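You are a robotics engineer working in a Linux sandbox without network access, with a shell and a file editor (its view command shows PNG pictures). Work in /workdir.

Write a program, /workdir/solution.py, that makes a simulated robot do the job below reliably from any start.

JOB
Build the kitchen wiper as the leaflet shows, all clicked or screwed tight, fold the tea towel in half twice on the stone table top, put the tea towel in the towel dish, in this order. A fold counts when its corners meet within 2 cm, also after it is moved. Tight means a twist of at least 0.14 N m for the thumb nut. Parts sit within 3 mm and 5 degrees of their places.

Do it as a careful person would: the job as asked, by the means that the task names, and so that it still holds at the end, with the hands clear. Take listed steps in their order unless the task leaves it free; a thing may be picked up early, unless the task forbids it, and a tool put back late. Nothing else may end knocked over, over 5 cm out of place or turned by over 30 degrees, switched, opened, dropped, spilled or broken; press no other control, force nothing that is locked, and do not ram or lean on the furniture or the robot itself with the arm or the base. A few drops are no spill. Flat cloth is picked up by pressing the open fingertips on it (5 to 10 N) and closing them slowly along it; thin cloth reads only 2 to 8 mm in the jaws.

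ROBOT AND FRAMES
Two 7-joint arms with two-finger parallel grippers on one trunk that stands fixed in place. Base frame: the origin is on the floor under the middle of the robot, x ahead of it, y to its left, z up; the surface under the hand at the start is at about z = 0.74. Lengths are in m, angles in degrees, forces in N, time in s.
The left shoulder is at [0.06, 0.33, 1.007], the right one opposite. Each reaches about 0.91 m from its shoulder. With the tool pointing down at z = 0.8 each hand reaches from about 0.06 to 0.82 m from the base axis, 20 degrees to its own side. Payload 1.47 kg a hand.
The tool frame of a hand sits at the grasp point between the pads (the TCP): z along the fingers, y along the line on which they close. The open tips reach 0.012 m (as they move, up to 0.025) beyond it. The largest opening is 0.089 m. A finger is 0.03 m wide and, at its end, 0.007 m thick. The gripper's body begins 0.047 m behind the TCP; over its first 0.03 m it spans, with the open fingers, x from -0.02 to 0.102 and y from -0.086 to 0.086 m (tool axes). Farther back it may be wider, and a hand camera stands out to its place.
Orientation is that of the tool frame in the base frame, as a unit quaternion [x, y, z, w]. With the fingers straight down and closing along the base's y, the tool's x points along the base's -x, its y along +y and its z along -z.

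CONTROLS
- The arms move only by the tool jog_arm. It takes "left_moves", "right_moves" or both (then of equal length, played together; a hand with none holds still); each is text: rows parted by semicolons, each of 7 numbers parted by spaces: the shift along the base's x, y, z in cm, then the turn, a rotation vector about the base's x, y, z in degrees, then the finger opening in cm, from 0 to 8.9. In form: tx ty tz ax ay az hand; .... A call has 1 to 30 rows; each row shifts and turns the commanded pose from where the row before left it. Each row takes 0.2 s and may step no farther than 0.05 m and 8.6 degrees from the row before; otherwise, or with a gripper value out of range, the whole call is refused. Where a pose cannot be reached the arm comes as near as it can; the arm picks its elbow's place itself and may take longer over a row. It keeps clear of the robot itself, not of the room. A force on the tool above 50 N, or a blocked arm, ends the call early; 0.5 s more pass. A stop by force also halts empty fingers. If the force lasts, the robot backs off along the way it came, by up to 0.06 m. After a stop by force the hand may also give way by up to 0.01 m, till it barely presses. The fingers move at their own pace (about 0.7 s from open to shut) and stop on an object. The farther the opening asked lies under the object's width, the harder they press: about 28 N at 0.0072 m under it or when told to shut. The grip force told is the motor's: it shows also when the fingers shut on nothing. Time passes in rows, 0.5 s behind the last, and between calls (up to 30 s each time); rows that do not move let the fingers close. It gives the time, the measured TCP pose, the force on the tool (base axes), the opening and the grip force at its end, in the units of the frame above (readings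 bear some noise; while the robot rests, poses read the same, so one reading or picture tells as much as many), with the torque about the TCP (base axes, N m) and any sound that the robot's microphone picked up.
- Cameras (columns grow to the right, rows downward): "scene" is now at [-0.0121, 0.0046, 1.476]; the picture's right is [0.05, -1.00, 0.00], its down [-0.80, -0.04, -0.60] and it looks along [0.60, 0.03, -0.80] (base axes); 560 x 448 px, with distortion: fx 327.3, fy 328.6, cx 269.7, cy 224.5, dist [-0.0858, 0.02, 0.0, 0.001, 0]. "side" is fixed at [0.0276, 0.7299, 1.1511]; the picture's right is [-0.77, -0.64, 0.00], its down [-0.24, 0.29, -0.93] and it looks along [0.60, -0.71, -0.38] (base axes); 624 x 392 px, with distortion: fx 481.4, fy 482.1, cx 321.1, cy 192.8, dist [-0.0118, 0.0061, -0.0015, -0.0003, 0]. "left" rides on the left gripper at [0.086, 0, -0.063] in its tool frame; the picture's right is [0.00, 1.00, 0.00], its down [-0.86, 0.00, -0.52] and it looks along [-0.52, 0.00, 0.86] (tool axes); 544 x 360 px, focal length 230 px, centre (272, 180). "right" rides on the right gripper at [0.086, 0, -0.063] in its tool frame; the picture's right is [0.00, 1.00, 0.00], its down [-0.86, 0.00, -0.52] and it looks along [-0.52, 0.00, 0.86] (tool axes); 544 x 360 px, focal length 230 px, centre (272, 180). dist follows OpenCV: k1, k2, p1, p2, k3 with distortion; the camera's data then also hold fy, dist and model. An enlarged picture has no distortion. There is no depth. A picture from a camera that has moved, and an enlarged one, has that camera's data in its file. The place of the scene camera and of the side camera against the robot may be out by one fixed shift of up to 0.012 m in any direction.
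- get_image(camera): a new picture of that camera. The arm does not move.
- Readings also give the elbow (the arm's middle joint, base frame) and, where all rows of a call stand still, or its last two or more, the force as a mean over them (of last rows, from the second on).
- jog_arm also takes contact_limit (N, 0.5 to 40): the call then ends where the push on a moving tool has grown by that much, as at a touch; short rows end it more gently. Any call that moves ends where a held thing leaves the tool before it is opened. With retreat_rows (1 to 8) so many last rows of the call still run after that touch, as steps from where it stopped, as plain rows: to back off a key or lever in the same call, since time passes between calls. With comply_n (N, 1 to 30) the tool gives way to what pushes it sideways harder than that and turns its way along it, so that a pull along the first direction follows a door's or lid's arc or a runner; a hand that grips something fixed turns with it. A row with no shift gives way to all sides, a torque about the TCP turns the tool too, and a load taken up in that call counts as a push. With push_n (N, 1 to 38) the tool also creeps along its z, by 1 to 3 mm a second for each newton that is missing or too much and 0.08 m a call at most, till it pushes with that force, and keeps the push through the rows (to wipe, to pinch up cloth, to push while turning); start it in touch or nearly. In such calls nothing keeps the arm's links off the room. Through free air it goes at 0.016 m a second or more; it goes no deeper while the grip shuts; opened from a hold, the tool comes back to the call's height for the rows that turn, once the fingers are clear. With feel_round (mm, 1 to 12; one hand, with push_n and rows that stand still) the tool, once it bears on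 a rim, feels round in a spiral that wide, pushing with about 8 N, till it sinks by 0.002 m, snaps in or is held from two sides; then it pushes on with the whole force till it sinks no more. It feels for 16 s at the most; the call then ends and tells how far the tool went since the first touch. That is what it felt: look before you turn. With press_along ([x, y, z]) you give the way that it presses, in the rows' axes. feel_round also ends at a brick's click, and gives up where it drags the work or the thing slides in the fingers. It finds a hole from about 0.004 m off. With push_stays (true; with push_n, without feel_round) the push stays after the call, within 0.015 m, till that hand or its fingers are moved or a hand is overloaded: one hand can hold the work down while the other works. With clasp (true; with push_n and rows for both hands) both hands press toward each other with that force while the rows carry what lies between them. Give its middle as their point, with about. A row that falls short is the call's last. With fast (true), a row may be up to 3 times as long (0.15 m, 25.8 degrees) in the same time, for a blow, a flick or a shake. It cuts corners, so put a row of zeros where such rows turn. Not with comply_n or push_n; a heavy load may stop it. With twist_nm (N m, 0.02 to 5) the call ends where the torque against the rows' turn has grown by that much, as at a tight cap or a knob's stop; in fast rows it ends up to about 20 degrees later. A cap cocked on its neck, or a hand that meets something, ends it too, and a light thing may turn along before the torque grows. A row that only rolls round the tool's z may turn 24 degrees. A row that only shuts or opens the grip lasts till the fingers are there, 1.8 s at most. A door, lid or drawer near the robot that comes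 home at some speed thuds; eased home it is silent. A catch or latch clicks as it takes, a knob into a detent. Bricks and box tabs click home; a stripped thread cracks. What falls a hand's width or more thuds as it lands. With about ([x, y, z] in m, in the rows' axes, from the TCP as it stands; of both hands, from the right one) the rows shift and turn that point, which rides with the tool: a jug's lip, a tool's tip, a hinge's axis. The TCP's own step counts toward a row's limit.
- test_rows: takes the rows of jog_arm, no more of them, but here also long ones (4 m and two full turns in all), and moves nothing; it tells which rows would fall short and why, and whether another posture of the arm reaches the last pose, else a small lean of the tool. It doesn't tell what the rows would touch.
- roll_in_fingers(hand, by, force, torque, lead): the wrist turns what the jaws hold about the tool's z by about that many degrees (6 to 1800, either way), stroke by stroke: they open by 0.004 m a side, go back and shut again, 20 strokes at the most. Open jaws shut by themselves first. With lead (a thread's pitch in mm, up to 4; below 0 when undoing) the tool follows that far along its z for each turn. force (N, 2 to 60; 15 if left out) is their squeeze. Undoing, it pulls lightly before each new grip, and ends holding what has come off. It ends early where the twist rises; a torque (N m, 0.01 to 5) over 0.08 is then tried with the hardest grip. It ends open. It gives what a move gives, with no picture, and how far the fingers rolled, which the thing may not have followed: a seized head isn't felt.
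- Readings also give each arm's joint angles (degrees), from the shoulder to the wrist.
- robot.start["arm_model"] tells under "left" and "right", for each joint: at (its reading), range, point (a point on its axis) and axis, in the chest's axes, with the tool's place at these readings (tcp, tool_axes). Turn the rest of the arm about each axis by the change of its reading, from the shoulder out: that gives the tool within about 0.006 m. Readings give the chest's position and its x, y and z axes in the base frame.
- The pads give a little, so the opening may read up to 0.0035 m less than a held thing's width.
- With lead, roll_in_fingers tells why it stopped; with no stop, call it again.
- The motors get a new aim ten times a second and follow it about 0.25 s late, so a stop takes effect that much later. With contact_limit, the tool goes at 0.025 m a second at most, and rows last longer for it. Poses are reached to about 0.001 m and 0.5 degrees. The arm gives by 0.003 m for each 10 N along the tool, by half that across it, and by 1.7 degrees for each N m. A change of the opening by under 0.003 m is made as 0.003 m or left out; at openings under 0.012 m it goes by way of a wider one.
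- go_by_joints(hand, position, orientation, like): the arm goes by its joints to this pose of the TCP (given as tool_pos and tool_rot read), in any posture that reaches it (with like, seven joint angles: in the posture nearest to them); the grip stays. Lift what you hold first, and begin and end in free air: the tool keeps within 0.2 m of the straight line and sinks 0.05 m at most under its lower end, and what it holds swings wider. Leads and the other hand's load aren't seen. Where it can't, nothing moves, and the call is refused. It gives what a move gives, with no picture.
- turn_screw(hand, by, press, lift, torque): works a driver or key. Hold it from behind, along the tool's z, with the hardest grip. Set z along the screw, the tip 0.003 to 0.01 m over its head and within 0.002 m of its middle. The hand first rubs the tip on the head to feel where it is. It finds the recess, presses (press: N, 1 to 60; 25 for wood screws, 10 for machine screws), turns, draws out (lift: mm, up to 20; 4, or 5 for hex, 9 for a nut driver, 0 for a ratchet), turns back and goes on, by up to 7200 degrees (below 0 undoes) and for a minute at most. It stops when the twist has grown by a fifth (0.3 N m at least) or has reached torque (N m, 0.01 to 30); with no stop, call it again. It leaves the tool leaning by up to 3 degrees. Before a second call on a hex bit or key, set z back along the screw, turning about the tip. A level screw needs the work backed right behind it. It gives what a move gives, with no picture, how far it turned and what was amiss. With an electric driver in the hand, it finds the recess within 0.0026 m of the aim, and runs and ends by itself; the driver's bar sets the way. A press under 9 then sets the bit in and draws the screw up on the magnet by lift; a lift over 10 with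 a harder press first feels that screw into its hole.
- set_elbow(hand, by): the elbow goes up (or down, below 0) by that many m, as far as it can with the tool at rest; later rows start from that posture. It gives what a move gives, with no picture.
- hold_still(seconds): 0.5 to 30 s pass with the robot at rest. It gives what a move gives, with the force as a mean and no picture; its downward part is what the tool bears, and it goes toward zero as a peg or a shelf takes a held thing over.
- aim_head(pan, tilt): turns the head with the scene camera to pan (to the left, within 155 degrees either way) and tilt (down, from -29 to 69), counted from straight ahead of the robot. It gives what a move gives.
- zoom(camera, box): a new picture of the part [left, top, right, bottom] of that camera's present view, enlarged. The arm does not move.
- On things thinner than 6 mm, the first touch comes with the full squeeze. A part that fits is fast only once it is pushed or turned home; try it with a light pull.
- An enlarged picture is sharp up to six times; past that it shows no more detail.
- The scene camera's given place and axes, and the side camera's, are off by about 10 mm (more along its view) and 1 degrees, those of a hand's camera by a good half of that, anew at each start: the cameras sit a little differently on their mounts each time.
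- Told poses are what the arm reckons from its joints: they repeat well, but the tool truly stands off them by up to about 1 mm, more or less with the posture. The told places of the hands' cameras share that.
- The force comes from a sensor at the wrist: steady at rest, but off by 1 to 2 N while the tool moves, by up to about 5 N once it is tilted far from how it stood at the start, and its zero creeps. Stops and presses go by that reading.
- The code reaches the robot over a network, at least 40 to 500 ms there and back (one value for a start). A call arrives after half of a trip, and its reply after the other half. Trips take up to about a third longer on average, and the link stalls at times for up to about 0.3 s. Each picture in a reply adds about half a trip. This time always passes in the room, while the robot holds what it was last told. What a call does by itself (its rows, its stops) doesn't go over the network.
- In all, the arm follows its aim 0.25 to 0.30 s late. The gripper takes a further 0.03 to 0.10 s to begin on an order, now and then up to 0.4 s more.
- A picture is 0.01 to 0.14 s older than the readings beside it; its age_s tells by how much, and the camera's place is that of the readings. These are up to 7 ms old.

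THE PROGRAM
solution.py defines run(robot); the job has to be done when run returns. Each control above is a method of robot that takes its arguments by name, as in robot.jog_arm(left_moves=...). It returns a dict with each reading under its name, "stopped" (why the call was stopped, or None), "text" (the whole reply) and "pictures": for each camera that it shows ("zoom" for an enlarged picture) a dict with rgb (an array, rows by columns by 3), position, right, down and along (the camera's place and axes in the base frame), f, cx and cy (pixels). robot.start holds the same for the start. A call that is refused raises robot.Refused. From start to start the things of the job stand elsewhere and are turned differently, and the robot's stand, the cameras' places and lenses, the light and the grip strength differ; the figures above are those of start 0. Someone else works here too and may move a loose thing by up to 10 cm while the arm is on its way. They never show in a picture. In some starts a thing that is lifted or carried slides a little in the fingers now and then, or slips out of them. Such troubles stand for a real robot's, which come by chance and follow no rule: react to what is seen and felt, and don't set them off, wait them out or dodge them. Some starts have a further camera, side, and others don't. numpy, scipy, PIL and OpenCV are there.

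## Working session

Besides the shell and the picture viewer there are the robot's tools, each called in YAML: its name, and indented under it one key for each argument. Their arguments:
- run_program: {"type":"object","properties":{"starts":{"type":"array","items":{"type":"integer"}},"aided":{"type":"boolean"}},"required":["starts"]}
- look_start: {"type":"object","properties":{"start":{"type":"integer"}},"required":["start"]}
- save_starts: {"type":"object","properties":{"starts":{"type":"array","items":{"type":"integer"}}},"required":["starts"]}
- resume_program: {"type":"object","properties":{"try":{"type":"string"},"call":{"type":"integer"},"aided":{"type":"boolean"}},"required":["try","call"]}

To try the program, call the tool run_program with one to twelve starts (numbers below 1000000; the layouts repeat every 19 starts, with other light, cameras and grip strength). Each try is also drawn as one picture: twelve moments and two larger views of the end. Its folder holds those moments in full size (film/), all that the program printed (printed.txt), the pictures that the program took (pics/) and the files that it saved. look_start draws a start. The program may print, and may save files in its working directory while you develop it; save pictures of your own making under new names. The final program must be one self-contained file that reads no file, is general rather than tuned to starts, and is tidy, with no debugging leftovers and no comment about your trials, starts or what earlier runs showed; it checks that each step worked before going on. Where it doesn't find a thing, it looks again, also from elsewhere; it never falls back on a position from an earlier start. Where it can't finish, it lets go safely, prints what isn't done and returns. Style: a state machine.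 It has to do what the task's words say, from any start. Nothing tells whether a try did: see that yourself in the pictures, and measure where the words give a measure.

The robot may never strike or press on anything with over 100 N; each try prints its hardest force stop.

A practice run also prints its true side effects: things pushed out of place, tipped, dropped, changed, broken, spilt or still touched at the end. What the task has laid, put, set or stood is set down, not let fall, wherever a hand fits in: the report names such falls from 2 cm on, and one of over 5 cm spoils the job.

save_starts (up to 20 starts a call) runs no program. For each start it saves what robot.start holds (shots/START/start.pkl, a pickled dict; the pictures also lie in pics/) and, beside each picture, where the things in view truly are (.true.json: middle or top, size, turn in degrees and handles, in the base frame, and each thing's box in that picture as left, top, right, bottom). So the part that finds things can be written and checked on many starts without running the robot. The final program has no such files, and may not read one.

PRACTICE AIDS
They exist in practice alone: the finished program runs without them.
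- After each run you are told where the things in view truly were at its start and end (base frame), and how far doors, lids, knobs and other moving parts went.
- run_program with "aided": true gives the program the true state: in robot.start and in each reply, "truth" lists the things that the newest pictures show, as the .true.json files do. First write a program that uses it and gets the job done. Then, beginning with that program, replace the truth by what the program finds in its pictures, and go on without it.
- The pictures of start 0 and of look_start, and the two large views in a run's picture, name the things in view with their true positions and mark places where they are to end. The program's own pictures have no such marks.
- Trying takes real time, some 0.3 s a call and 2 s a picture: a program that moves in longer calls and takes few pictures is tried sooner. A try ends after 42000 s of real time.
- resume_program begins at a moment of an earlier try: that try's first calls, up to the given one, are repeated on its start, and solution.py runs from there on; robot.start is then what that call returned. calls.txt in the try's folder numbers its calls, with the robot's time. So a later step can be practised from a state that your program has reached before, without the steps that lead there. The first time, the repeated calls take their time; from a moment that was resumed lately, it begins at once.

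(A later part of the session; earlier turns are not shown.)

```bash
cd /workdir/dev; cat p5_hands.py; cat p4_bench.py
```

```text
# ---------------------------------------------------------------- picking up and putting down

TRAVEL_Z = 0.83
HOVER = 0.045
SQUEEZE, JAW_PLAY = 0.008, 0.013
PARKING = {"left": tool_frame([0.36, 0.42, 1.05], 100), "right": tool_frame([0.36, -0.45, 1.05], 100)}
NEAREST, SPARE_REACH = 0.21, 0.008


def hand_blocks(opening):
    """Boxes that hold the whole hand with its camera, in the tool frame."""
    half, tip = opening / 2 / MM, tip_length(opening) / MM
    blocks = [block((-20, 102), (-45, 45), (-77, -47)), block((-42, 110), (-55, 55), (-250, -77))]
    for side, (thickness, top, bottom) in itertools.product(
            (-1, 1), ((7.5, tip - 22, tip), (15, tip - 45, tip - 22), (32, -77, tip - 45))):
        blocks.append(block((-15, 15), (side * half, side * (half + thickness)), (top, bottom)))
    return blocks


def hand_gaps(tool, opening, points):
    """How far the points that are near the hand lie from it."""
    near = points[np.hypot(*(points - tool.pos)[:, :2].T) < 0.25]
    return np.append(gaps_to_boxes(tool.local(near), hand_blocks(opening)), 0.1)


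def can_take(arm, tool, spare=SPARE_REACH):
    return (arm.spare_reach(tool) > spare and distance(tool.world([0, 0, -HAND]), arm.shoulder) > NEAREST
            and distance(tool.pos, arm.shoulder) > 0.75 * NEAREST)


def grips(arm, kind):
    return -min(4, kind.grip_width / 2) < arm.width / MM - kind.grip_width < 2


@dataclass
class Grasp:
    """A way to grip a part: the hand, its pose, and the part's frame as seen from the tool."""

    part: Part
    arm: Arm
    tool: Frame
    held: Frame
    opening: float
    cost: float
    fits: bool = False

    def tool_for(self, frame):
        return frame @ self.held.inverse()

    @property
    def frame(self):
        """Where the held part is now."""
        return self.arm.pose @ self.held


def grasp_pose(part, yaw, lean, along):
    """The tool's pose with its lowest edge just over the table and the part between the pads."""
    kind = part.kind
    point = part.middle + along * MM * heading(yaw)
    tool = tool_frame(np.zeros(3), yaw, lean_towards(yaw + 180, lean))
    corner = tool.world([-0.015, 0, tip_length(kind.grip_width * MM)])
    place = at_height(point, part.frame.pos[2] + kind.grip_floor * MM) + 0.015 * (1 - lean / 45) * heading(yaw)
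    return tool.shifted(place - corner)


class Hands:
    """Moves the hands over the table, and parts with them."""

    def __init__(self, body, bench):
        self.body, self.bench = body, bench
        self.eyes = {arm: Eye(arm) for arm in body.arms}
        self.load = None

    def waypoints(self, arm, goal, height):
        start, end = (arm.within_reach(pose.raised(max(0.0, height - pose.pos[2]))) for pose in (arm.aim, goal))
        leaflet = self.bench.leaflet
        poses = [arm.aim, start, *(map(leaflet.kept_away, (start, end)) if leaflet else ()), end, goal]
        return [pose for before, pose in zip(poses, poses[1:-1])
                if np.linalg.norm(pose.pos - before.pos) > 2 * MM] + [goal]

    def park(self, arm):
        parking, was_contorted = PARKING[arm.side], arm.is_contorted
        if np.linalg.norm(arm.aim.pos - parking.pos) > 0.02:
            arm.move(*self.waypoints(arm, parking, 0.9))
        arrived = arm.has_arrived(parking, 0.02)
        if arm.pose.pos[2] < TRAVEL_Z + 0.005:
            raise Setback(f"the {arm.side} hand did not get away from the table")
        if was_contorted or arm.is_contorted or not arrived:
            arm.take_posture(parking)

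    def tour(self, arm, lookouts):
        """Pictures of the table from each of these poses."""
        if arm.is_contorted:
            self.park(self.body.other(arm))
            self.park(arm)
        views = []
        for lookout in lookouts:
            self.go(arm, lookout, WIDE_OPEN)
            views += self.eyes[arm].look_round()
        return views

    def go(self, arm, goal, opening=None, alone=True):
        """Travel with an empty hand, above everything on the table."""
        if alone:
            self.park(self.body.other(arm))
        first, *others = self.waypoints(arm, goal, TRAVEL_Z)
        if others and arm.aim.pos[2] < TRAVEL_Z - 0.025:
            arm.reach(first)
            arm.reach(*others, opening=opening)
        else:
            arm.reach(first, *others, opening=opening)

    def grasps(self, part, arm, awkward=False):
        """The grasps that the arm can reach without touching anything else, best first.

        An awkward grasp may lean, take the part off its middle or brush the towel.
        """
        kind, obstacles, found = part.kind, self.bench.obstacles(part, towel=not awkward), []
        obstacles = obstacles[np.hypot(*(obstacles - part.middle)[:, :2].T) < (0.25 if awkward else 0.15)]
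        yaws = range(0, 360, 10) if kind.is_round else [part.frame.yaw + kind.grip_yaw + turn for turn in (0, 180)]
        ways = [(lean, along) for lean in range(0, 61, 5) for along in kind.grip_offsets
                if lean == 0 or along == 0 or kind.grip_offsets is ALONG_BAR] if awkward else [(0, 0)]
        for yaw, (lean, along) in itertools.product(yaws, ways):
            tool = grasp_pose(part, yaw, lean, along)
            if not (can_take(arm, tool) and can_take(arm, tool.raised(HOVER), 0.0)):
                continue
            for play in (JAW_PLAY, JAW_PLAY / 2):
                opening = kind.grip_width * MM + play
                gap = hand_gaps(tool, opening, obstacles).min()
                if gap > 2 * MM:
                    frame = Frame.level(part.frame.pos, yaw) if kind.is_round else part.frame
                    brushed = np.sum(hand_gaps(tool, opening, self.bench.towel) < 2 * MM)
                    cost = (max(0, 8 - gap / MM) + (JAW_PLAY - play) / MM + lean / 3 + abs(along) / 10
                            + brushed / 3 + abs(arm.roll(tool) - 180) / 90)
                    found.append(Grasp(part, arm, tool, tool.inverse() @ frame, opening, cost))
        return sorted(found, key=lambda grasp: grasp.cost)

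    def look_at(self, arm, part, shape, blinds=()):
        """Measure a part anew from where the hand is, searching round it if it has been moved."""
        blinds = [*blinds, *self.bench.blinds]
        for _ in range(2):
            view = self.eyes[arm].look(part.frame.world(shape.points), 0.012)
            frame = follow_shape(shape, part.frame, view, ON_TABLE, blinds)
            part.frame = frame or self.search(arm, part, blinds)
            if frame:
                break

    def search(self, arm, part, blinds):
        """The frame of the part of that kind nearest to where it was, other than those known elsewhere."""
        span = 0.14 if part.kind.is_round else 0.3
        found = [new for view in self.eyes[arm].look_round()
                 for new in find_parts(view, [part.kind], part.middle - span, part.middle + span, blinds)
                 if new.merit > (0.6 if part is self.bench.work else 0.8)
                 and not any(other.covers(new.middle) for other in self.bench.things if other is not part)]
        if not found:
            raise Lost(f"the {part.kind.name} is no longer where it was")
        new = min(found, key=lambda new: distance(new.middle, part.middle))
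        if part.kind.reversible and abs(wrap(new.frame.yaw - part.frame.yaw)) > 90:
            return new.frame @ Frame.level([0, 0, 0], 180)
        return new.frame

    def pick(self, part, choose):
        """Look at the part from just above, grip it and check the grip; `choose` gives the grasp."""
        grasp = choose(part)
        for _ in range(4):
            self.go(grasp.arm, grasp.tool.raised(HOVER), grasp.opening)
            self.look_at(grasp.arm, part, part.kind.shape)
            before, grasp = grasp, choose(part)
            if grasp.arm is before.arm and np.linalg.norm(grasp.tool.pos - before.tool.pos) < 0.008 \
                    and np.linalg.norm(rotation_vector(grasp.tool.axes @ before.tool.axes.T)) < 25:
                break
        else:
            raise Lost(f"the {part.kind.name} does not stay where it is")
        arm = grasp.arm
        arm.reach(grasp.tool.raised(HOVER - 0.008), opening=grasp.opening)
        if arm.lower(grasp.tool, 5) > 2 * MM:
            raise Lost(f"the fingers met something on their way to the {part.kind.name}")
        arm.stay(opening=max(0.0, part.kind.grip_width * MM - SQUEEZE))
        if not grips(arm, part.kind):
            raise Lost(f"the fingers missed the {part.kind.name}")
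        part.frame = grasp.tool @ grasp.held
        x, _, z = arm.pose.local(part.frame.pos)
        grasp.held = Frame(np.array([x, grasp.held.pos[1], z]), grasp.held.axes)
        self.load = grasp
        self.move_load(arm.poses_between(arm.aim, arm.aim.raised(0.008), 0.005))
        if not part.kind.is_round:
            self.measure_hold()

    def move_load(self, poses):
        grasp = self.load
        stopped = self.body.play({grasp.arm: poses})["stopped"]
        if not grips(grasp.arm, grasp.part.kind):
            grasp.part.frame = Frame.level(at_height(grasp.frame.pos, TABLE_Z), grasp.frame.yaw)
            raise Lost(f"the {grasp.part.kind.name} slipped out of the fingers")
        if stopped or not grasp.arm.has_arrived(poses[-1]):
            raise Setback(f"the {grasp.part.kind.name} did not get where it was carried")

    def measure_hold(self):
        """Measure how the held part sits between the fingers; it may have slid.

        A round part looks the same whether it has slid down or sideways, so it is gripped anew then.
        """
        grasp = self.load
        kind = grasp.part.kind
        view = self.eyes[grasp.arm].look(grasp.frame.world(kind.close_shape.points), 0.008)
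        freedom = (2, 2, 0, 0, 0, 0) if kind.is_round else (2, 2, 0.7, 1, 1, 1)
        frame = follow_shape(kind.close_shape, grasp.frame, view, freedom, least_merit=0.45)
        if frame is None or (kind.is_round and distance(frame.pos, grasp.frame.pos) > 2 * MM):
            raise Setback(f"the {kind.name} does not sit well in the fingers")
        grasp.held = grasp.arm.pose.inverse() @ frame

    def carry(self, frame):
        """Carry the held part to this frame, only just above whatever lies under its way."""
        grasp = self.load
        arm, kind, goal = grasp.arm, grasp.part.kind, grasp.tool_for(frame)
        obstacles = self.bench.obstacles(grasp.part, sheet=False)
        tree = spatial.cKDTree(obstacles[:, :2])
        fingertips = block((-15, 15), (-kind.grip_width / 2 - 8, kind.grip_width / 2 + 8), (24,))
        load = np.vstack([grasp.held.world(kind.tops[::7]), fingertips])
        floor = arm.aim.pos[2] - ((arm.aim @ grasp.held).pos[2] - TABLE_Z)
        poses = [arm.aim] + arm.path(self.waypoints(arm, goal, 0.0), 0.02)
        tops = [obstacles[list(set().union(*tree.query_ball_point(pose.world(load)[:, :2], 0.014))), 2]
                .max(initial=TABLE_Z) for pose in poses]
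        heights = np.array(tops) + floor - TABLE_Z + 0.008
        heights[0] = max(heights[0], arm.aim.pos[2])
        heights = ndimage.maximum_filter1d(heights, 3)
        poses = [Frame(at_height(pose.pos, z), pose.axes) for pose, z in zip(poses, heights)]
        poses = [arm.aim, poses[0], *poses, poses[-1], goal]
        self.move_load([row for a, b in zip(poses, poses[1:]) for row in arm.poses_between(a, b, 0.03)])

    def let_go(self):
        grasp, self.load = self.load, None
        grasp.arm.stay(opening=max(grasp.part.kind.grip_width * MM + JAW_PLAY / 2, 0.013))

    def put_down(self, frame):
        """Set the held part down on the table."""
        grasp = self.load
        self.carry(frame.raised(0.01))
        grasp.arm.lower(grasp.tool_for(frame).raised(-0.5 * MM), 4)
        grasp.part.frame = frame
        self.let_go()
        grasp.arm.reach(grasp.arm.aim.raised(HOVER))

    def get_clear(self, arm):
        """Set down whatever is caught in the fingers, and rise from the table."""
        if arm.holds_something:
            arm.lower(Frame(at_height(arm.aim.pos, TABLE_Z + tip_length(arm.width)), arm.aim.axes), 4)
            arm.stay(opening=max(arm.width + JAW_PLAY / 2, 0.013))
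        if arm.pose.pos[2] < TRAVEL_Z:
            arm.back_off(TRAVEL_Z - arm.pose.pos[2])


# ---------------------------------------------------------------- the table and its other things

TABLE_LOW, TABLE_HIGH = np.array([0.18, -0.80]), np.array([1.0, 0.72])
PARTS_LOW = np.array([0.18, -0.42])
LEAFLET_WIDTH, LEAFLET_HEIGHT = 0.42, 0.30


class Eye:
    """A hand camera, with what is known of its mount and of its colours."""

    def __init__(self, arm):
        self.arm, self.error, self.white = arm, NO_ERROR, None
        picture = arm.body.robot.start["pictures"][arm.side]
        self.size = np.array(np.shape(picture["rgb"])[1::-1], float)
        self.focal = float(picture["f"])

    def take(self, box):
        reply = self.arm.body.call("zoom", camera=self.arm.side, box=[round(side) for side in box])
        return View(reply["pictures"]["zoom"], self.error, self.arm.width, self.white)

    def look(self, points, margin=0.01):
        """An enlarged picture of the points and of a margin round them."""
        camera = self.arm.pose @ NOMINAL_MOUNT @ self.error
        offsets = block((-1, 1), (-1, 1), (0,)) / MM * margin
        local = camera.local((np.asarray(points)[:, None] + offsets).reshape(-1, 3))
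        pixels = np.clip(self.size / 2 + self.focal * local[:, :2] / np.maximum(local[:, 2:], 0.01), 0, self.size)
        half = self.size / 2 * max(0.17, *np.ptp(pixels, axis=0) / self.size)
        middle = np.clip((pixels.min(axis=0) + pixels.max(axis=0)) / 2, half, self.size - half)
        return self.take([*(middle - half), *(middle + half)])

    def look_round(self):
        """Three enlarged pictures that cover what the open fingers leave free."""
        boxes = ((0, 0, 0.55, 0.7), (0.45, 0, 1, 0.7), (0.22, 0.33, 0.78, 1))
        return [self.take(np.tile(self.size, 2) * box) for box in boxes]

    def corrected(self, views):
        return [View(view.picture, self.error, view.opening, self.white) for view in views]


def raised_points(views):
    """Points in space, from the features that two views from different places share."""
    sift, points = cv2.SIFT_create(contrastThreshold=0.02), []
    features = [sift.detectAndCompute(np.clip(view.colour[..., 1] * 140, 0, 255).astype(np.uint8), None)
                for view in views]
    for (a, (keys_a, codes_a)), (b, (keys_b, codes_b)) in itertools.combinations(zip(views, features), 2):
        base = b.camera.pos - a.camera.pos
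        if np.linalg.norm(base) < 0.05 or min(len(keys_a), len(keys_b)) < 2:
            continue
        for best, second in cv2.BFMatcher().knnMatch(codes_a, codes_b, 2):
            if best.distance < 0.8 * second.distance:
                ray_a, ray_b = a.rays(keys_a[best.queryIdx].pt), b.rays(keys_b[best.trainIdx].pt)
                depths = np.linalg.lstsq(np.c_[ray_a, -ray_b], base, rcond=None)[0]
                if depths.min() > 0.1 and np.linalg.norm(depths[0] * ray_a - depths[1] * ray_b - base) < 3 * MM:
                    points.append(a.camera.pos + depths[0] * ray_a)
    return np.reshape(points, (-1, 3))


@dataclass
class Leaflet:
    """The leaning sheet. Its frame lies on its lower edge, with x pointing away from the robot."""

    foot: Frame
    slope: float

    @classmethod
    def find(cls, views):
        points = raised_points(views) - TABLE_Z * UP
        points = points[(points[:, 2] > 0.03) & (points[:, 2] < 0.4) & (abs(points[:, 0] - 0.8) < 0.4)]
        if len(points) < 30:
            raise Setback("the leaflet was not found")
        terms = np.c_[np.ones(len(points)), points[:, 1:]]
        plane = [np.median(points[:, 0]), 0, 0]
        for scale in (0.02, 0.004):
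            plane = optimize.least_squares(lambda plane: terms @ plane - points[:, 0], plane,
                                           loss="cauchy", f_scale=scale).x
        y = np.median(points[abs(terms @ plane - points[:, 0]) < 4 * MM, 1])
        foot = Frame.level([plane[0] + plane[1] * y, y, TABLE_Z], -math.degrees(math.atan(plane[1])))
        return cls(foot, plane[2]).centred(views)

    def centred(self, views):
        """The same plane, with its middle between the edges where the sheet is brighter than the table."""
        step = 2 * MM
        across, up = np.meshgrid(np.arange(-0.36, 0.36, step), np.arange(0.006, 0.07, step))
        points = self.foot.world(np.stack([self.slope * up, across, up], axis=-1))
        rises = 0.0
        for view in views:
            pixels = view.project(points).astype(np.float32)
            light = cv2.remap(view.colour.min(axis=2), pixels[..., 0], pixels[..., 1], cv2.INTER_LINEAR)
            light[~view.shows(pixels.reshape(-1, 2)).reshape(up.shape)] = np.nan
            light = np.clip(light, 0.9, 1.3)
            rises = rises + np.nansum(light[:, 4:] - light[:, :-4], axis=0)
        width = round(LEAFLET_WIDTH / step)
        middle = across[0, 2 + np.argmax(rises[:-width] - rises[width:])] + LEAFLET_WIDTH / 2
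        return Leaflet(Frame(self.foot.world([0, middle, 0]), self.foot.axes), self.slope)

    def sheet(self, columns=2, rows=2):
        across, up = np.meshgrid(np.linspace(-0.52, 0.52, columns) * LEAFLET_WIDTH, np.linspace(0, LEAFLET_HEIGHT, rows))
        return self.foot.world(np.c_[self.slope * up.ravel(), across.ravel(), up.ravel()])

    def kept_away(self, pose, gap=0.16):
        """The pose, drawn back so far that the hand and its load can turn freely."""
        ahead, across, _ = self.foot.local(pose.pos)
        if abs(across) > LEAFLET_WIDTH / 2 + gap or ahead < -gap:
            return pose
        return pose.shifted(-(ahead + gap) * self.foot.axes[:, 0])


def table_edge(views, low, high, axis, inwards):
    """Where between two corners all views show the floor giving way to the top, going along an axis."""
    step, rises, counts = 2 * MM, 0.0, 0.0
    for view in views:
        plan = Plan(view, low, high, TABLE_Z, step)
        light, seen = (np.moveaxis(layer, axis, 0) for layer in (plan.raw.sum(axis=2), plan.seen.astype(np.uint8)))
        light = np.log(ndimage.uniform_filter1d(light, 25, axis=1) + 0.3)
        seen = ndimage.minimum_filter(seen, (7, 25))[2:-2]
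        rises = rises + (np.clip(inwards * (light[4:] - light[:-4]), -0.12, 0.12) * seen).sum(axis=1)
        counts = counts + seen.sum(axis=1)
    return low[axis] + step * (2 + int(np.argmax(rises / (counts + 200))))


def towel_mask(plan, dark_ground=np.False_):
    """The green of the towel, together with the pale stripes and the shadows in it."""
    green = cv2.medianBlur(plan.mask("green").astype(np.uint8), int(5 * MM / plan.step) | 1)
    green = np.any([np.zeros_like(green), *blobs(green, 0.00012 / plan.step ** 2)], axis=0)
    dull = plan.mask("dull") & ~dark_ground & (ndimage.distance_transform_edt(~green) < 0.025 / plan.step)
    cloth = cv2.morphologyEx((dull | green).astype(np.uint8), cv2.MORPH_CLOSE, disc(0.009 / plan.step))
    return np.any([np.zeros_like(dull), *blobs(ndimage.binary_fill_holes(cloth), 0.001 / plan.step ** 2)], axis=0)


def carved(views, mask_of, levels, bench, step=4 * MM):
    """The points at these heights that lie within a thing's outline in nearly all views."""
    points = []
    for level in levels:
        plans = [Plan(view, (bench.front - 0.01, TABLE_LOW[1]), TABLE_HIGH, TABLE_Z + level, step, bench.blinds) for view in views]
        inside = np.sum([mask_of(plan) & plan.seen for plan in plans], axis=0)
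        seen = np.sum([plan.seen for plan in plans], axis=0)
        solid = cv2.morphologyEx(((inside >= 2) & (inside >= 0.8 * seen)).astype(np.uint8), cv2.MORPH_OPEN, disc(1))
        patches = blobs(solid, 0.001 / step ** 2)
        if patches:
            points.append(plans[0].points(max(patches, key=np.sum)))
    return np.vstack([np.zeros((0, 3)), *points])


def dish_mask(plan):
    dark = cv2.morphologyEx((plan.mask("black") & ~towel_mask(plan, np.True_)).astype(np.uint8), cv2.MORPH_OPEN, disc(2))
    return ndimage.binary_fill_holes(cv2.morphologyEx(dark, cv2.MORPH_CLOSE, disc(0.02 / plan.step)))


def find_dish(views, bench):
    """The dish, where it stood before or else where the largest dark patch lies."""
    guesses = [bench.dish.frame] if bench.dish else []
    points = carved(views, dish_mask, (0.02,), bench)[:, :2]
    if len(points) > 300:
        middle, sides, angle = cv2.minAreaRect((points / MM).astype(np.float32))
        guesses.append(Frame.level(at_height(np.array(middle) * MM, TABLE_Z), angle + 90 * (sides[0] < sides[1])))
    fits = [fit_shape(DISH.shape, guess, views, reach=0.02, blinds=bench.blinds) for guess in guesses]
    frame, merit = max(fits, key=lambda fit: fit[1], default=(None, 0.0))
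    log("dish", [(f.pos, round(f.yaw), round(m, 2)) for f, m in fits])
    if merit < 0.45:
        raise Lost("the towel dish was not found")
    return Part(DISH, frame)


def merged(sightings, least_merit=0.8):
    """The parts that several views agree on, each where its closest views put it."""
    groups = []
    for part, pixel in sorted(sightings, key=lambda sighting: sighting[1] / sighting[0].merit ** 4):
        for group in groups:
            if group[0].kind is part.kind and distance(group[0].middle, part.middle) < 0.012:
                group.append(part)
                break
        else:
            groups.append([part])
    groups.sort(key=lambda group: (group[0].kind.is_round, -sum(part.merit - least_merit + 0.15 for part in group)))
    parts = []
    for group in groups:
        part = group[0]
        wanted = sum(other.kind is part.kind for other in parts) < part.kind.count
        if wanted and max(other.merit for other in group) > least_merit and not any(other.covers(part.middle) for other in parts):
            parts.append(part)
    return parts


def gaps_to_boxes(points, boxes):
    """How far each point is from the nearest of the boxes, which are given by their corners."""
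    return np.min([np.linalg.norm(np.maximum(np.maximum(box.min(axis=0) - points, points - box.max(axis=0)), 0), axis=1)
                   for box in boxes], axis=0)


class Bench:
    """What is known of the things on the table."""

    def __init__(self):
        self.parts = []
        self.work = None
        self.leaflet = self.dish = None
        self.front = self.left_end = None
        self.towel = np.zeros((0, 3))

    @property
    def things(self):
        return self.parts + ([self.work] if self.work else [])

    @property
    def blinds(self):
        return [self.leaflet.sheet()]

    def obstacles(self, *ignored, sheet=True, towel=True):
        """Points on the tops of everything that stands on the table."""
        return np.vstack([self.towel] * towel + [self.leaflet.sheet(60, 45)] * sheet
                         + [part.tops for part in [*self.things, self.dish] if part and part not in ignored])
```

```bash
cd /workdir/dev; cat p6_wiper.py; cat sumry.sh res.sh; ls ../runs | tail -30; nproc; free -g
```

```text
# ---------------------------------------------------------------- building the wiper

HEAD_ROOMS = [block((-127, 127), (-34, 26), (0,)), block((-22, 22), (-34, 36), (0,))]
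WIPER_ROOMS = HEAD_ROOMS + [block((-36, 36), (0, 210), (0,))]
WORK_POINTS = np.array([(-108, 0, 0), (108, 0, 0), (0, EYE, 0)]) * MM
SNAP_KINDS, PRESSES = (BUTTON, PAD, EYELET), (14, 22, 30, 38)
ASIDE = 0.36
SNUG, TIGHT = 0.08, 0.19
STROKE_END, NUT_OPENING = ROLL_MARGIN + 10, 0.030


def intrudes(points, places, yaw, rooms):
    """For each place, whether one of the points lies in the rooms of a thing put there."""
    axes = turn_z(yaw)[:2, :2]
    local = (points[:, :2] @ axes)[None] - (places[:, :2] @ axes)[:, None]
    return np.any([np.all((local > room[0, :2]) & (local < room[-1, :2]), axis=2).any(axis=1) for room in rooms], axis=0)


def room_round(kind, margin):
    low, high = kind.tops.min(axis=0) - margin, kind.tops.max(axis=0) + margin
    return block((low[0], high[0]), (low[1], high[1]), (0,)) / MM


def thinned(points, step=0.008):
    return points[np.unique((points[:, :2] / step).round(), axis=0, return_index=True)[1]]


class Builder:
    """Knows how each step of the leaflet is done. The left hand builds; the right one may fetch."""

    def __init__(self, hands):
        self.hands, self.bench = hands, hands.bench
        self.arm = hands.body.left
        self.step = 0
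        self.site = None

    @property
    def seat(self):
        return SEATS[self.step]

    @property
    def snapped(self):
        return any("snap" in sound or "click" in sound for sound in self.hands.body.sounds)

    def places(self):
        grid = np.meshgrid(np.arange(self.bench.front, 0.76, 0.015), np.arange(-0.2, self.bench.left_end, 0.015), TABLE_Z)
        return np.stack(grid, axis=-1).reshape(-1, 3)

    def has_room(self, places, yaw, rooms, obstacles):
        """For each place, whether the rooms lie on the table, short of the leaflet and of the obstacles."""
        corners = places[:, None] + np.vstack(rooms) @ turn_z(yaw).T
        fits = ((corners[..., 0] > self.bench.front + 0.005) & (corners[..., 1] < self.bench.left_end)
                & (self.bench.leaflet.foot.local(corners)[..., 0] < -0.04)).all(axis=1)
        fits[fits] = ~intrudes(thinned(obstacles), places[fits], yaw, rooms)
        return fits

    def reach_cost(self, points):
        reach = np.hypot(*np.moveaxis(points - self.arm.shoulder, -1, 0)[:2])
        return (np.maximum(reach - 0.58, 0) / 0.1) ** 2 + (np.maximum(0.33 - reach, 0) / 0.07) ** 2 \
            + 100 * ((reach > 0.69) | (reach < 0.25))

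    def site_cost(self, places, yaw, whole, ignored):
        """How much trouble it is to build at each place, up to the buttons or the whole wiper."""
        rooms = [room + 0.003 * np.sign(room) for room in (WIPER_ROOMS if whole else HEAD_ROOMS)]
        cost = 100.0 * ~self.has_room(places, yaw, rooms, np.vstack([self.bench.towel, self.bench.dish.tops]))
        cost += self.reach_cost(places[:, None] + WORK_POINTS[:2 + whole] @ turn_z(yaw).T).max(axis=1)
        for part in self.bench.parts:
            if part.kind is not ignored:
                own = rooms if part.kind in (NUT, PAD, EYELET) else rooms[:len(HEAD_ROOMS)]
                cost += (1 if part.kind.is_round else 8) * intrudes(thinned(part.tops, 0.004), places, yaw, own)
        azimuths = np.degrees(np.arctan2(*(places - self.arm.shoulder)[:, 1::-1].T))
        return cost + whole * np.maximum(abs(wrap(yaw + 90 - azimuths)) - 130, 0) / 20

    def choose_site(self):
        """The place for the coming steps that is easy to reach and needs the fewest things moved."""
        here, options = self.bench.work.frame, []
        choices = [(here.pos[None], here.yaw + turn, True) for turn in ((0, 180) if self.step == 0 else (0,))]
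        near = self.places()[self.reach_cost(self.places()) < 1]
        for places, yaw, stays in choices + [(near, yaw, False) for yaw in range(0, 360, 15)]:
            ignored = self.seat.kind if stays else None
            cost = self.site_cost(places, yaw, True, ignored)
            if self.step < HANDLE_STEP:
                cost = np.minimum(cost, self.site_cost(places, yaw, False, ignored) + 1.2)
            if not stays:
                cost += 1 + np.hypot(*(places - here.pos)[:, :2].T) + abs(wrap(yaw - here.yaw, 360 if self.step else 180)) / 360
            options.append((cost.min(), Frame.level(places[np.argmin(cost)], yaw)))
        cost, self.site = min(options, key=lambda option: option[0])
        log("site", round(cost, 2), self.site.pos, round(self.site.yaw), "from", here.pos, round(here.yaw))
        if cost > 50:
            raise Setback("there is no room to build the wiper")

    @property
    def rooms(self):
        return HEAD_ROOMS if self.step < HANDLE_STEP else WIPER_ROOMS

    def fetching_grasp(self, part):
        """The best grasp by either hand; a leaning hand reaches farther."""
        for awkward in (False, True):
            grasps = [grasp for arm in self.hands.body.arms for grasp in self.hands.grasps(part, arm, awkward)]
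            if grasps:
                return min(grasps, key=lambda grasp: grasp.cost + 5 * (grasp.arm is not self.arm))
        raise Setback(f"no hand can get at the {part.kind.name}")

    def free_spot(self, grasp):
        """A place near the held part, off the building site, where the left hand can grip it well."""
        part = grasp.part
        rooms = [room_round(part.kind, 0.028 if part.kind.is_round else 0.012)]
        site = self.site.world([point for room in (WIPER_ROOMS if part.kind in (NUT, PAD, EYELET) else HEAD_ROOMS) for point in
                                itertools.product(*(np.arange(low, high + 1e-6, 0.012) for low, high in zip(room[0], room[-1])))])
        obstacles, options = np.vstack([self.bench.obstacles(part, sheet=False), site]), []
        start = grasp.frame.yaw
        for turn in range(-180, 180, 15):
            places = self.places()
            places = places[self.has_room(places, start + turn, rooms, obstacles)]
            for place in places[np.argsort(np.hypot(*(places - part.frame.pos)[:, :2].T))][::3]:
                spot = Part(part.kind, Frame.level(place, start + turn))
                radial = not part.kind.is_round and abs(wrap(
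                    spot.frame.yaw + part.kind.grip_yaw - self.arm.azimuth(spot.middle), 180)) < 40
                cost = distance(spot.middle, part.middle) / 0.1 + abs(turn) / 90 + self.reach_cost(spot.middle)
                if cost < 50 and not radial and can_take(grasp.arm, grasp.tool_for(spot.frame)):
                    options.append((cost, spot.frame))
        for _, frame in sorted(options, key=lambda option: option[0]):
            if hand_gaps(grasp.tool_for(frame), grasp.opening, self.bench.obstacles(part)).min() > 4 * MM:
                return frame
        raise Setback(f"there is no free spot for the {part.kind.name}")

    def in_the_way(self, frame):
        return [part for part in self.bench.parts if intrudes(part.tops, frame.pos[None], frame.yaw, self.rooms)[0]]

    def site_frames(self):
        """The frames that the work may have on its site; the bare head is the same either way round."""
        return [self.site @ Frame.level([0, 0, 0], turn) for turn in ((0, 180) if self.step == 0 else (0,))]

    def move_work(self):
        """Put the work on its site, or halfway where the wrist cannot turn it that far."""
        self.hands.pick(self.bench.work, self.fetching_grasp)
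        grasp = self.hands.load
        goals = [frame for frame in self.site_frames() if can_take(grasp.arm, grasp.tool_for(frame))]
        goal = min(goals, key=lambda frame: abs(grasp.arm.roll(grasp.tool_for(frame)) - grasp.arm.roll(grasp.tool)), default=None)
        self.hands.put_down(goal or self.free_spot(grasp))

    def set_aside(self):
        """Put the finished wiper where it leaves the most room for the towel."""
        self.hands.pick(self.bench.work, self.fetching_grasp)
        grasp, options = self.hands.load, []
        obstacles = self.bench.obstacles(grasp.part, sheet=False)
        for yaw in range(0, 360, 15):
            places = self.places()
            for place in places[self.has_room(places, yaw, WIPER_ROOMS, obstacles)]:
                frame = Frame.level(place, yaw)
                tool = grasp.tool_for(frame)
                if can_take(grasp.arm, tool, 0.03) and self.reach_cost(tool.pos) < 1:
                    turn = abs(grasp.arm.roll(tool) - grasp.arm.roll(grasp.tool))
                    options.append((min(frame.world(np.vstack(WIPER_ROOMS))[:, 1].min(), ASIDE) - turn / 4000, frame))
        self.hands.put_down(max(options, key=lambda option: option[0], default=(0, grasp.part.frame))[1])

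    def work_is_on_site(self):
        work = self.bench.work
        for frame in self.site_frames():
            if distance(work.frame.pos, frame.pos) < 0.006 and abs(wrap(work.frame.yaw - frame.yaw)) < 3:
                work.frame = Frame.level(work.frame.pos, work.frame.yaw + self.site.yaw - frame.yaw)
                return True
        return False

    def seat_frames(self, grasp, margin=8.0):
        """The frames that the part may have on its seat and that the hand can give it, best first."""
        obstacles = self.bench.leaflet.sheet(60, 45)
        frames = [frame for frame in self.seat.frames(self.bench.work.frame)
                  if can_take(self.arm, grasp.tool_for(frame))
                  and abs(self.arm.roll(grasp.tool_for(frame)) - 180) < 180 - ROLL_MARGIN - margin
                  and hand_gaps(grasp.tool_for(frame), grasp.opening, obstacles).min() > 0.008]
        return sorted(frames, key=lambda frame: abs(self.arm.roll(grasp.tool_for(frame)) - 180))

    def fitting_grasps(self, part):
        """The grasps with which the left hand can put the part on its seat, best first."""
        grasps = [replace(grasp, fits=True) for grasp in self.hands.grasps(part, self.arm) if self.seat_frames(grasp)]
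        return sorted(grasps, key=lambda grasp: grasp.cost + abs(
            self.arm.roll(grasp.tool_for(self.seat_frames(grasp)[0])) - self.arm.roll(grasp.tool)) / 60)

    def best_grasp(self, part):
        return (self.fitting_grasps(part) or [self.fetching_grasp(part)])[0]

    def next_part(self):
        parts = [part for part in self.bench.parts if part.kind is self.seat.kind]
        if not parts:
            raise Lost(f"a {self.seat.kind.name} is missing")
        return min(parts, key=lambda part: distance(part.middle, self.bench.work.middle) + (not self.fitting_grasps(part)))

    def bring(self):
        """Measure the work from beside the held part; returns the part's frame on its seat."""
        hands, work, grasp = self.hands, self.bench.work, self.hands.load
        above = (self.seat.entry + 12) * MM
        for _ in range(3):
            before = work.frame
            hands.carry(self.seat_frame(grasp).raised(above).shifted(before.axes @ self.seat.aside * MM))
            hands.look_at(self.arm, work, bearer_shape(self.step), Part(grasp.part.kind, grasp.frame).solids)
            if distance(before.pos, work.frame.pos) < 0.008:
                break
        if any(self.seat.aside):
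            hands.carry(self.seat_frame(grasp).raised(above))
        hands.measure_hold()
        return self.seat_frame(grasp)

    def seat_frame(self, grasp):
        frames = self.seat_frames(grasp, 0.0)
        if not frames:
            raise Setback(f"the hand cannot bring the {grasp.part.kind.name} to its place")
        return frames[0]

    def insert(self, frame):
        """Lower the held part onto its pegs; returns whether it went on."""
        arm, seat = self.arm, self.seat
        seated = self.hands.load.tool_for(frame)
        self.hands.move_load(arm.path([seated.raised((seat.entry + 10) * MM)]))
        self.hands.body.sounds.clear()
        arm.come_down_to(seated.raised((seat.entry + 3) * MM))
        log("  off", (arm.pose.pos - seated.pos) * 1000, rotation_vector(arm.pose.axes @ seated.axes.T))
        bottom = Frame(at_height(arm.aim.pos, seated.pos[2] - MM), arm.aim.axes)
        for _ in range(3):
            touch = arm.lower(bottom, 5, 0.002) - MM
            log("  left", (arm.pose.pos - seated.pos) * 1000)
            if seat.kind in SNAP_KINDS or touch > seat.rest * MM:
                arm.push(10)
                log("  pushed", (arm.pose.pos - seated.pos) * 1000)
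            left = arm.pose.pos[2] - seated.pos[2]
            if left < seat.rest * MM or touch - left < 4 * MM:
                break
        if not grips(arm, seat.kind):
            raise Lost(f"the {seat.kind.name} slipped out of the fingers")
        return left < seat.rest * MM

    def over_top(self, height):
        """The pose with shut fingertips this high over the top of the seated part."""
        top = self.bench.work.frame.world((np.add(self.seat.place, self.seat.press_at) + self.seat.kind.height * UP) * MM)
        return tool_frame(top + (tip_length(0.0) + height) * UP, yaw_and_lean(self.arm.aim)[0])

    def feel_top(self):
        """Touch the part's top with shut fingers; returns how much too high it stands."""
        arm = self.arm
        arm.reach(self.over_top(0.014))
        arm.stay(opening=0.0)
        excess = arm.lower(self.over_top(-0.003), 4, 0.003) - 0.003
        log("  top", excess * 1000)
        return excess

    def press_home(self):
        """Press on the part's top, harder and harder, until it snaps in; returns whether it is home."""
        arm = self.arm
        self.feel_top()
        for before, force in zip((0, *PRESSES), PRESSES):
            arm.push(force, before)
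            if self.snapped:
                break
        excess = arm.pose.pos[2] - self.over_top(0).pos[2]
        log("  pressed", force, self.snapped, excess * 1000)
        arm.back_off(0.03)
        return self.snapped or abs(excess + 0.8 * MM) < 0.6 * MM

    def stroke(self, angle, rate, push, twist):
        """Turn the nut, pressing so that the work cannot turn along; returns whether it got stuck."""
        arm = self.arm
        arm.stay(opening=0.0)
        if not grips(arm, NUT):
            raise Lost("the thumb nut is not between the fingers")
        unloaded = arm.aim.pos
        arm.move(arm.aim.shifted(arm.drawn_in(push) - GIVE * push * UP))
        stopped = arm.spin(min(angle, arm.roll(arm.aim) - STROKE_END), rate, twist_nm=twist)["stopped"]
        plate = self.seat.frames(self.bench.work.frame)[0].pos[2]
        scraping = arm.pose.pos[2] - tip_length(arm.width) < plate + 0.7 * MM
        arm.move(Frame(unloaded, arm.aim.axes))
        arm.stay(opening=NUT_OPENING)
        return "torque" in (stopped or "") and not scraping

    def screw_down(self):
        """Run the nut down its stud in long strokes, then tighten it slowly."""
        arm, place = self.arm, self.seat.frames(self.bench.work.frame)[0].pos
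        grip = place + (tip_length(NUT.grip_width * MM) + 0.0065) * UP
        if self.hands.load:
            self.hands.load = None
            self.stroke(360, 23, 11, SNUG)
        else:
            arm.reach(tool_frame(grip + 0.025 * UP, yaw_and_lean(arm.aim)[0]), opening=NUT_OPENING)
            if arm.lower(tool_frame(grip, yaw_and_lean(arm.aim)[0]), 4) > 2 * MM:
                raise Lost("the fingers met something on their way to the thumb nut")
        snug, slow_strokes = False, 0
        for _ in range(18):
            arm.move(tool_frame(grip, yaw_and_lean(arm.aim)[0]))
            arm.spin(min(0.0, arm.roll(arm.aim) - (STROKE_END + 45 if snug else 360 - STROKE_END)))
            if not snug:
                snug = self.stroke(360, 23, 11, SNUG)
            elif self.stroke(40, 2.5, 16, TIGHT):
                return
            else:
                slow_strokes += 1
                snug = slow_strokes % 2 == 1
        raise Setback("the thumb nut does not get tight")

    def go_to_seat(self):
        """Bring the empty hand over the place of this step."""
        seat = self.seat
        for frame in seat.frames(self.bench.work.frame):
            point = frame.world(np.array([*seat.kind.grip_point, 0]) * MM)
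            tool = tool_frame(at_height(point, TRAVEL_Z), frame.yaw + seat.kind.grip_yaw)
            for pose in (tool, tool @ Frame.level([0, 0, 0], 180)):
                if can_take(self.arm, pose) and hand_gaps(pose, WIDE_OPEN, self.bench.obstacles()).min() > 0.005:
                    return self.hands.go(self.arm, pose, 0.04)
        raise Setback("the hand cannot get over the work")

    def height_on_seat(self):
        """How far over its place the part of this step is seen on the work; None if it is not there."""
        work, kind = self.bench.work, self.seat.kind
        seen = Part(work.kind if kind.is_round else WORK_KINDS[self.step + 1], work.frame)
        self.hands.look_at(self.arm, seen, bearer_shape(self.step) if kind.is_round else seen.kind.shape)
        work.frame = seen.frame
        if not kind.is_round:
            return 0.0
        place = self.seat.frames(work.frame)[0]
        view = self.hands.eyes[self.arm].look(place.world(kind.close_shape.points), 0.012)
        frame = follow_shape(kind.close_shape, place, view, (0.3, 0.3, 3, 0, 0, 0))
        if frame is not None and distance(frame.pos, place.pos) < 3 * MM:
            return frame.pos[2] - place.pos[2]
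        return None

    def part_is_unaccounted_for(self):
        """Whether the table holds one part fewer of this step's kind than the steps left need."""
        kind, place = self.seat.kind, self.seat.frames(self.bench.work.frame)[0]
        self.bench.parts = [part for part in self.bench.parts
                            if part.kind is not kind or distance(part.frame.pos, place.pos) > 0.006]
        return sum(part.kind is kind for part in self.bench.parts) < sum(seat.kind is kind for seat in SEATS[self.step:])
#!/bin/bash
# sumry.sh run : one block per start
for d in $(ls -d /workdir/runs/$1_start* | sort -t t -k3 -n); do echo "== $(basename $d): $(grep -o ' t[0-9.]*' $d/log.txt | tail -1) $(tail -1 $d/printed.txt | cut -c1-${2:-90})"
awk '/^STATE/{s=$2;n=$3; if(s~/spread|smooth|fold|even|stow/)printf "%s ",substr(s,1,6)} /^SETBACK/{printf "\n   !%s(%s) %s\n",s,n,substr($0,9,70)} /^LAY landed/{printf "[%s] ",$4} /^RESULT seen/{match($0,/open [0-9.]*/);printf "%s ",substr($0,RSTART+6,3)} END{print ""}' $d/log.txt | grep -v '^$'; done
#!/bin/bash
# res.sh run : short log + montage
cd /workdir/runs/$1; awk '/STATE (find_dish|look_at_towel)/{f=1} f' log.txt | grep -v -e '^[0-9]* zoom' -e get_image -e CHECKPOINT | grep -e '^[A-Z ]' -e '^dish' -e reach -e "left the" -e short | cut -c1-${2:-200}; grep CHECKPOINT log.txt | awk '/towel|dish/{printf "%s ",$2}'; echo; tail -3 printed.txt | cut -c1-200; cd /workdir/dev; python3 mont.py ${3:-4} ${4:-0.9} ../runs/$1/s[0-9]*.png
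064_start3
064_start4
064_start5
064_start7
064_start9
065_start1
066_start1
066_start11
066_start13
066_start14
066_start17
066_start18
066_start2
066_start3
066_start4
066_start5
066_start6
066_start9
067_start10
067_start11
067_start12
067_start16
067_start20
067_start21
067_start23
067_start32
067_start33
067_start5
067_start6
067_start9
2
               total        used        free      shared  buff/cache   available
Mem:               3           0           3           0           0           3
Swap:              0           0           0
```

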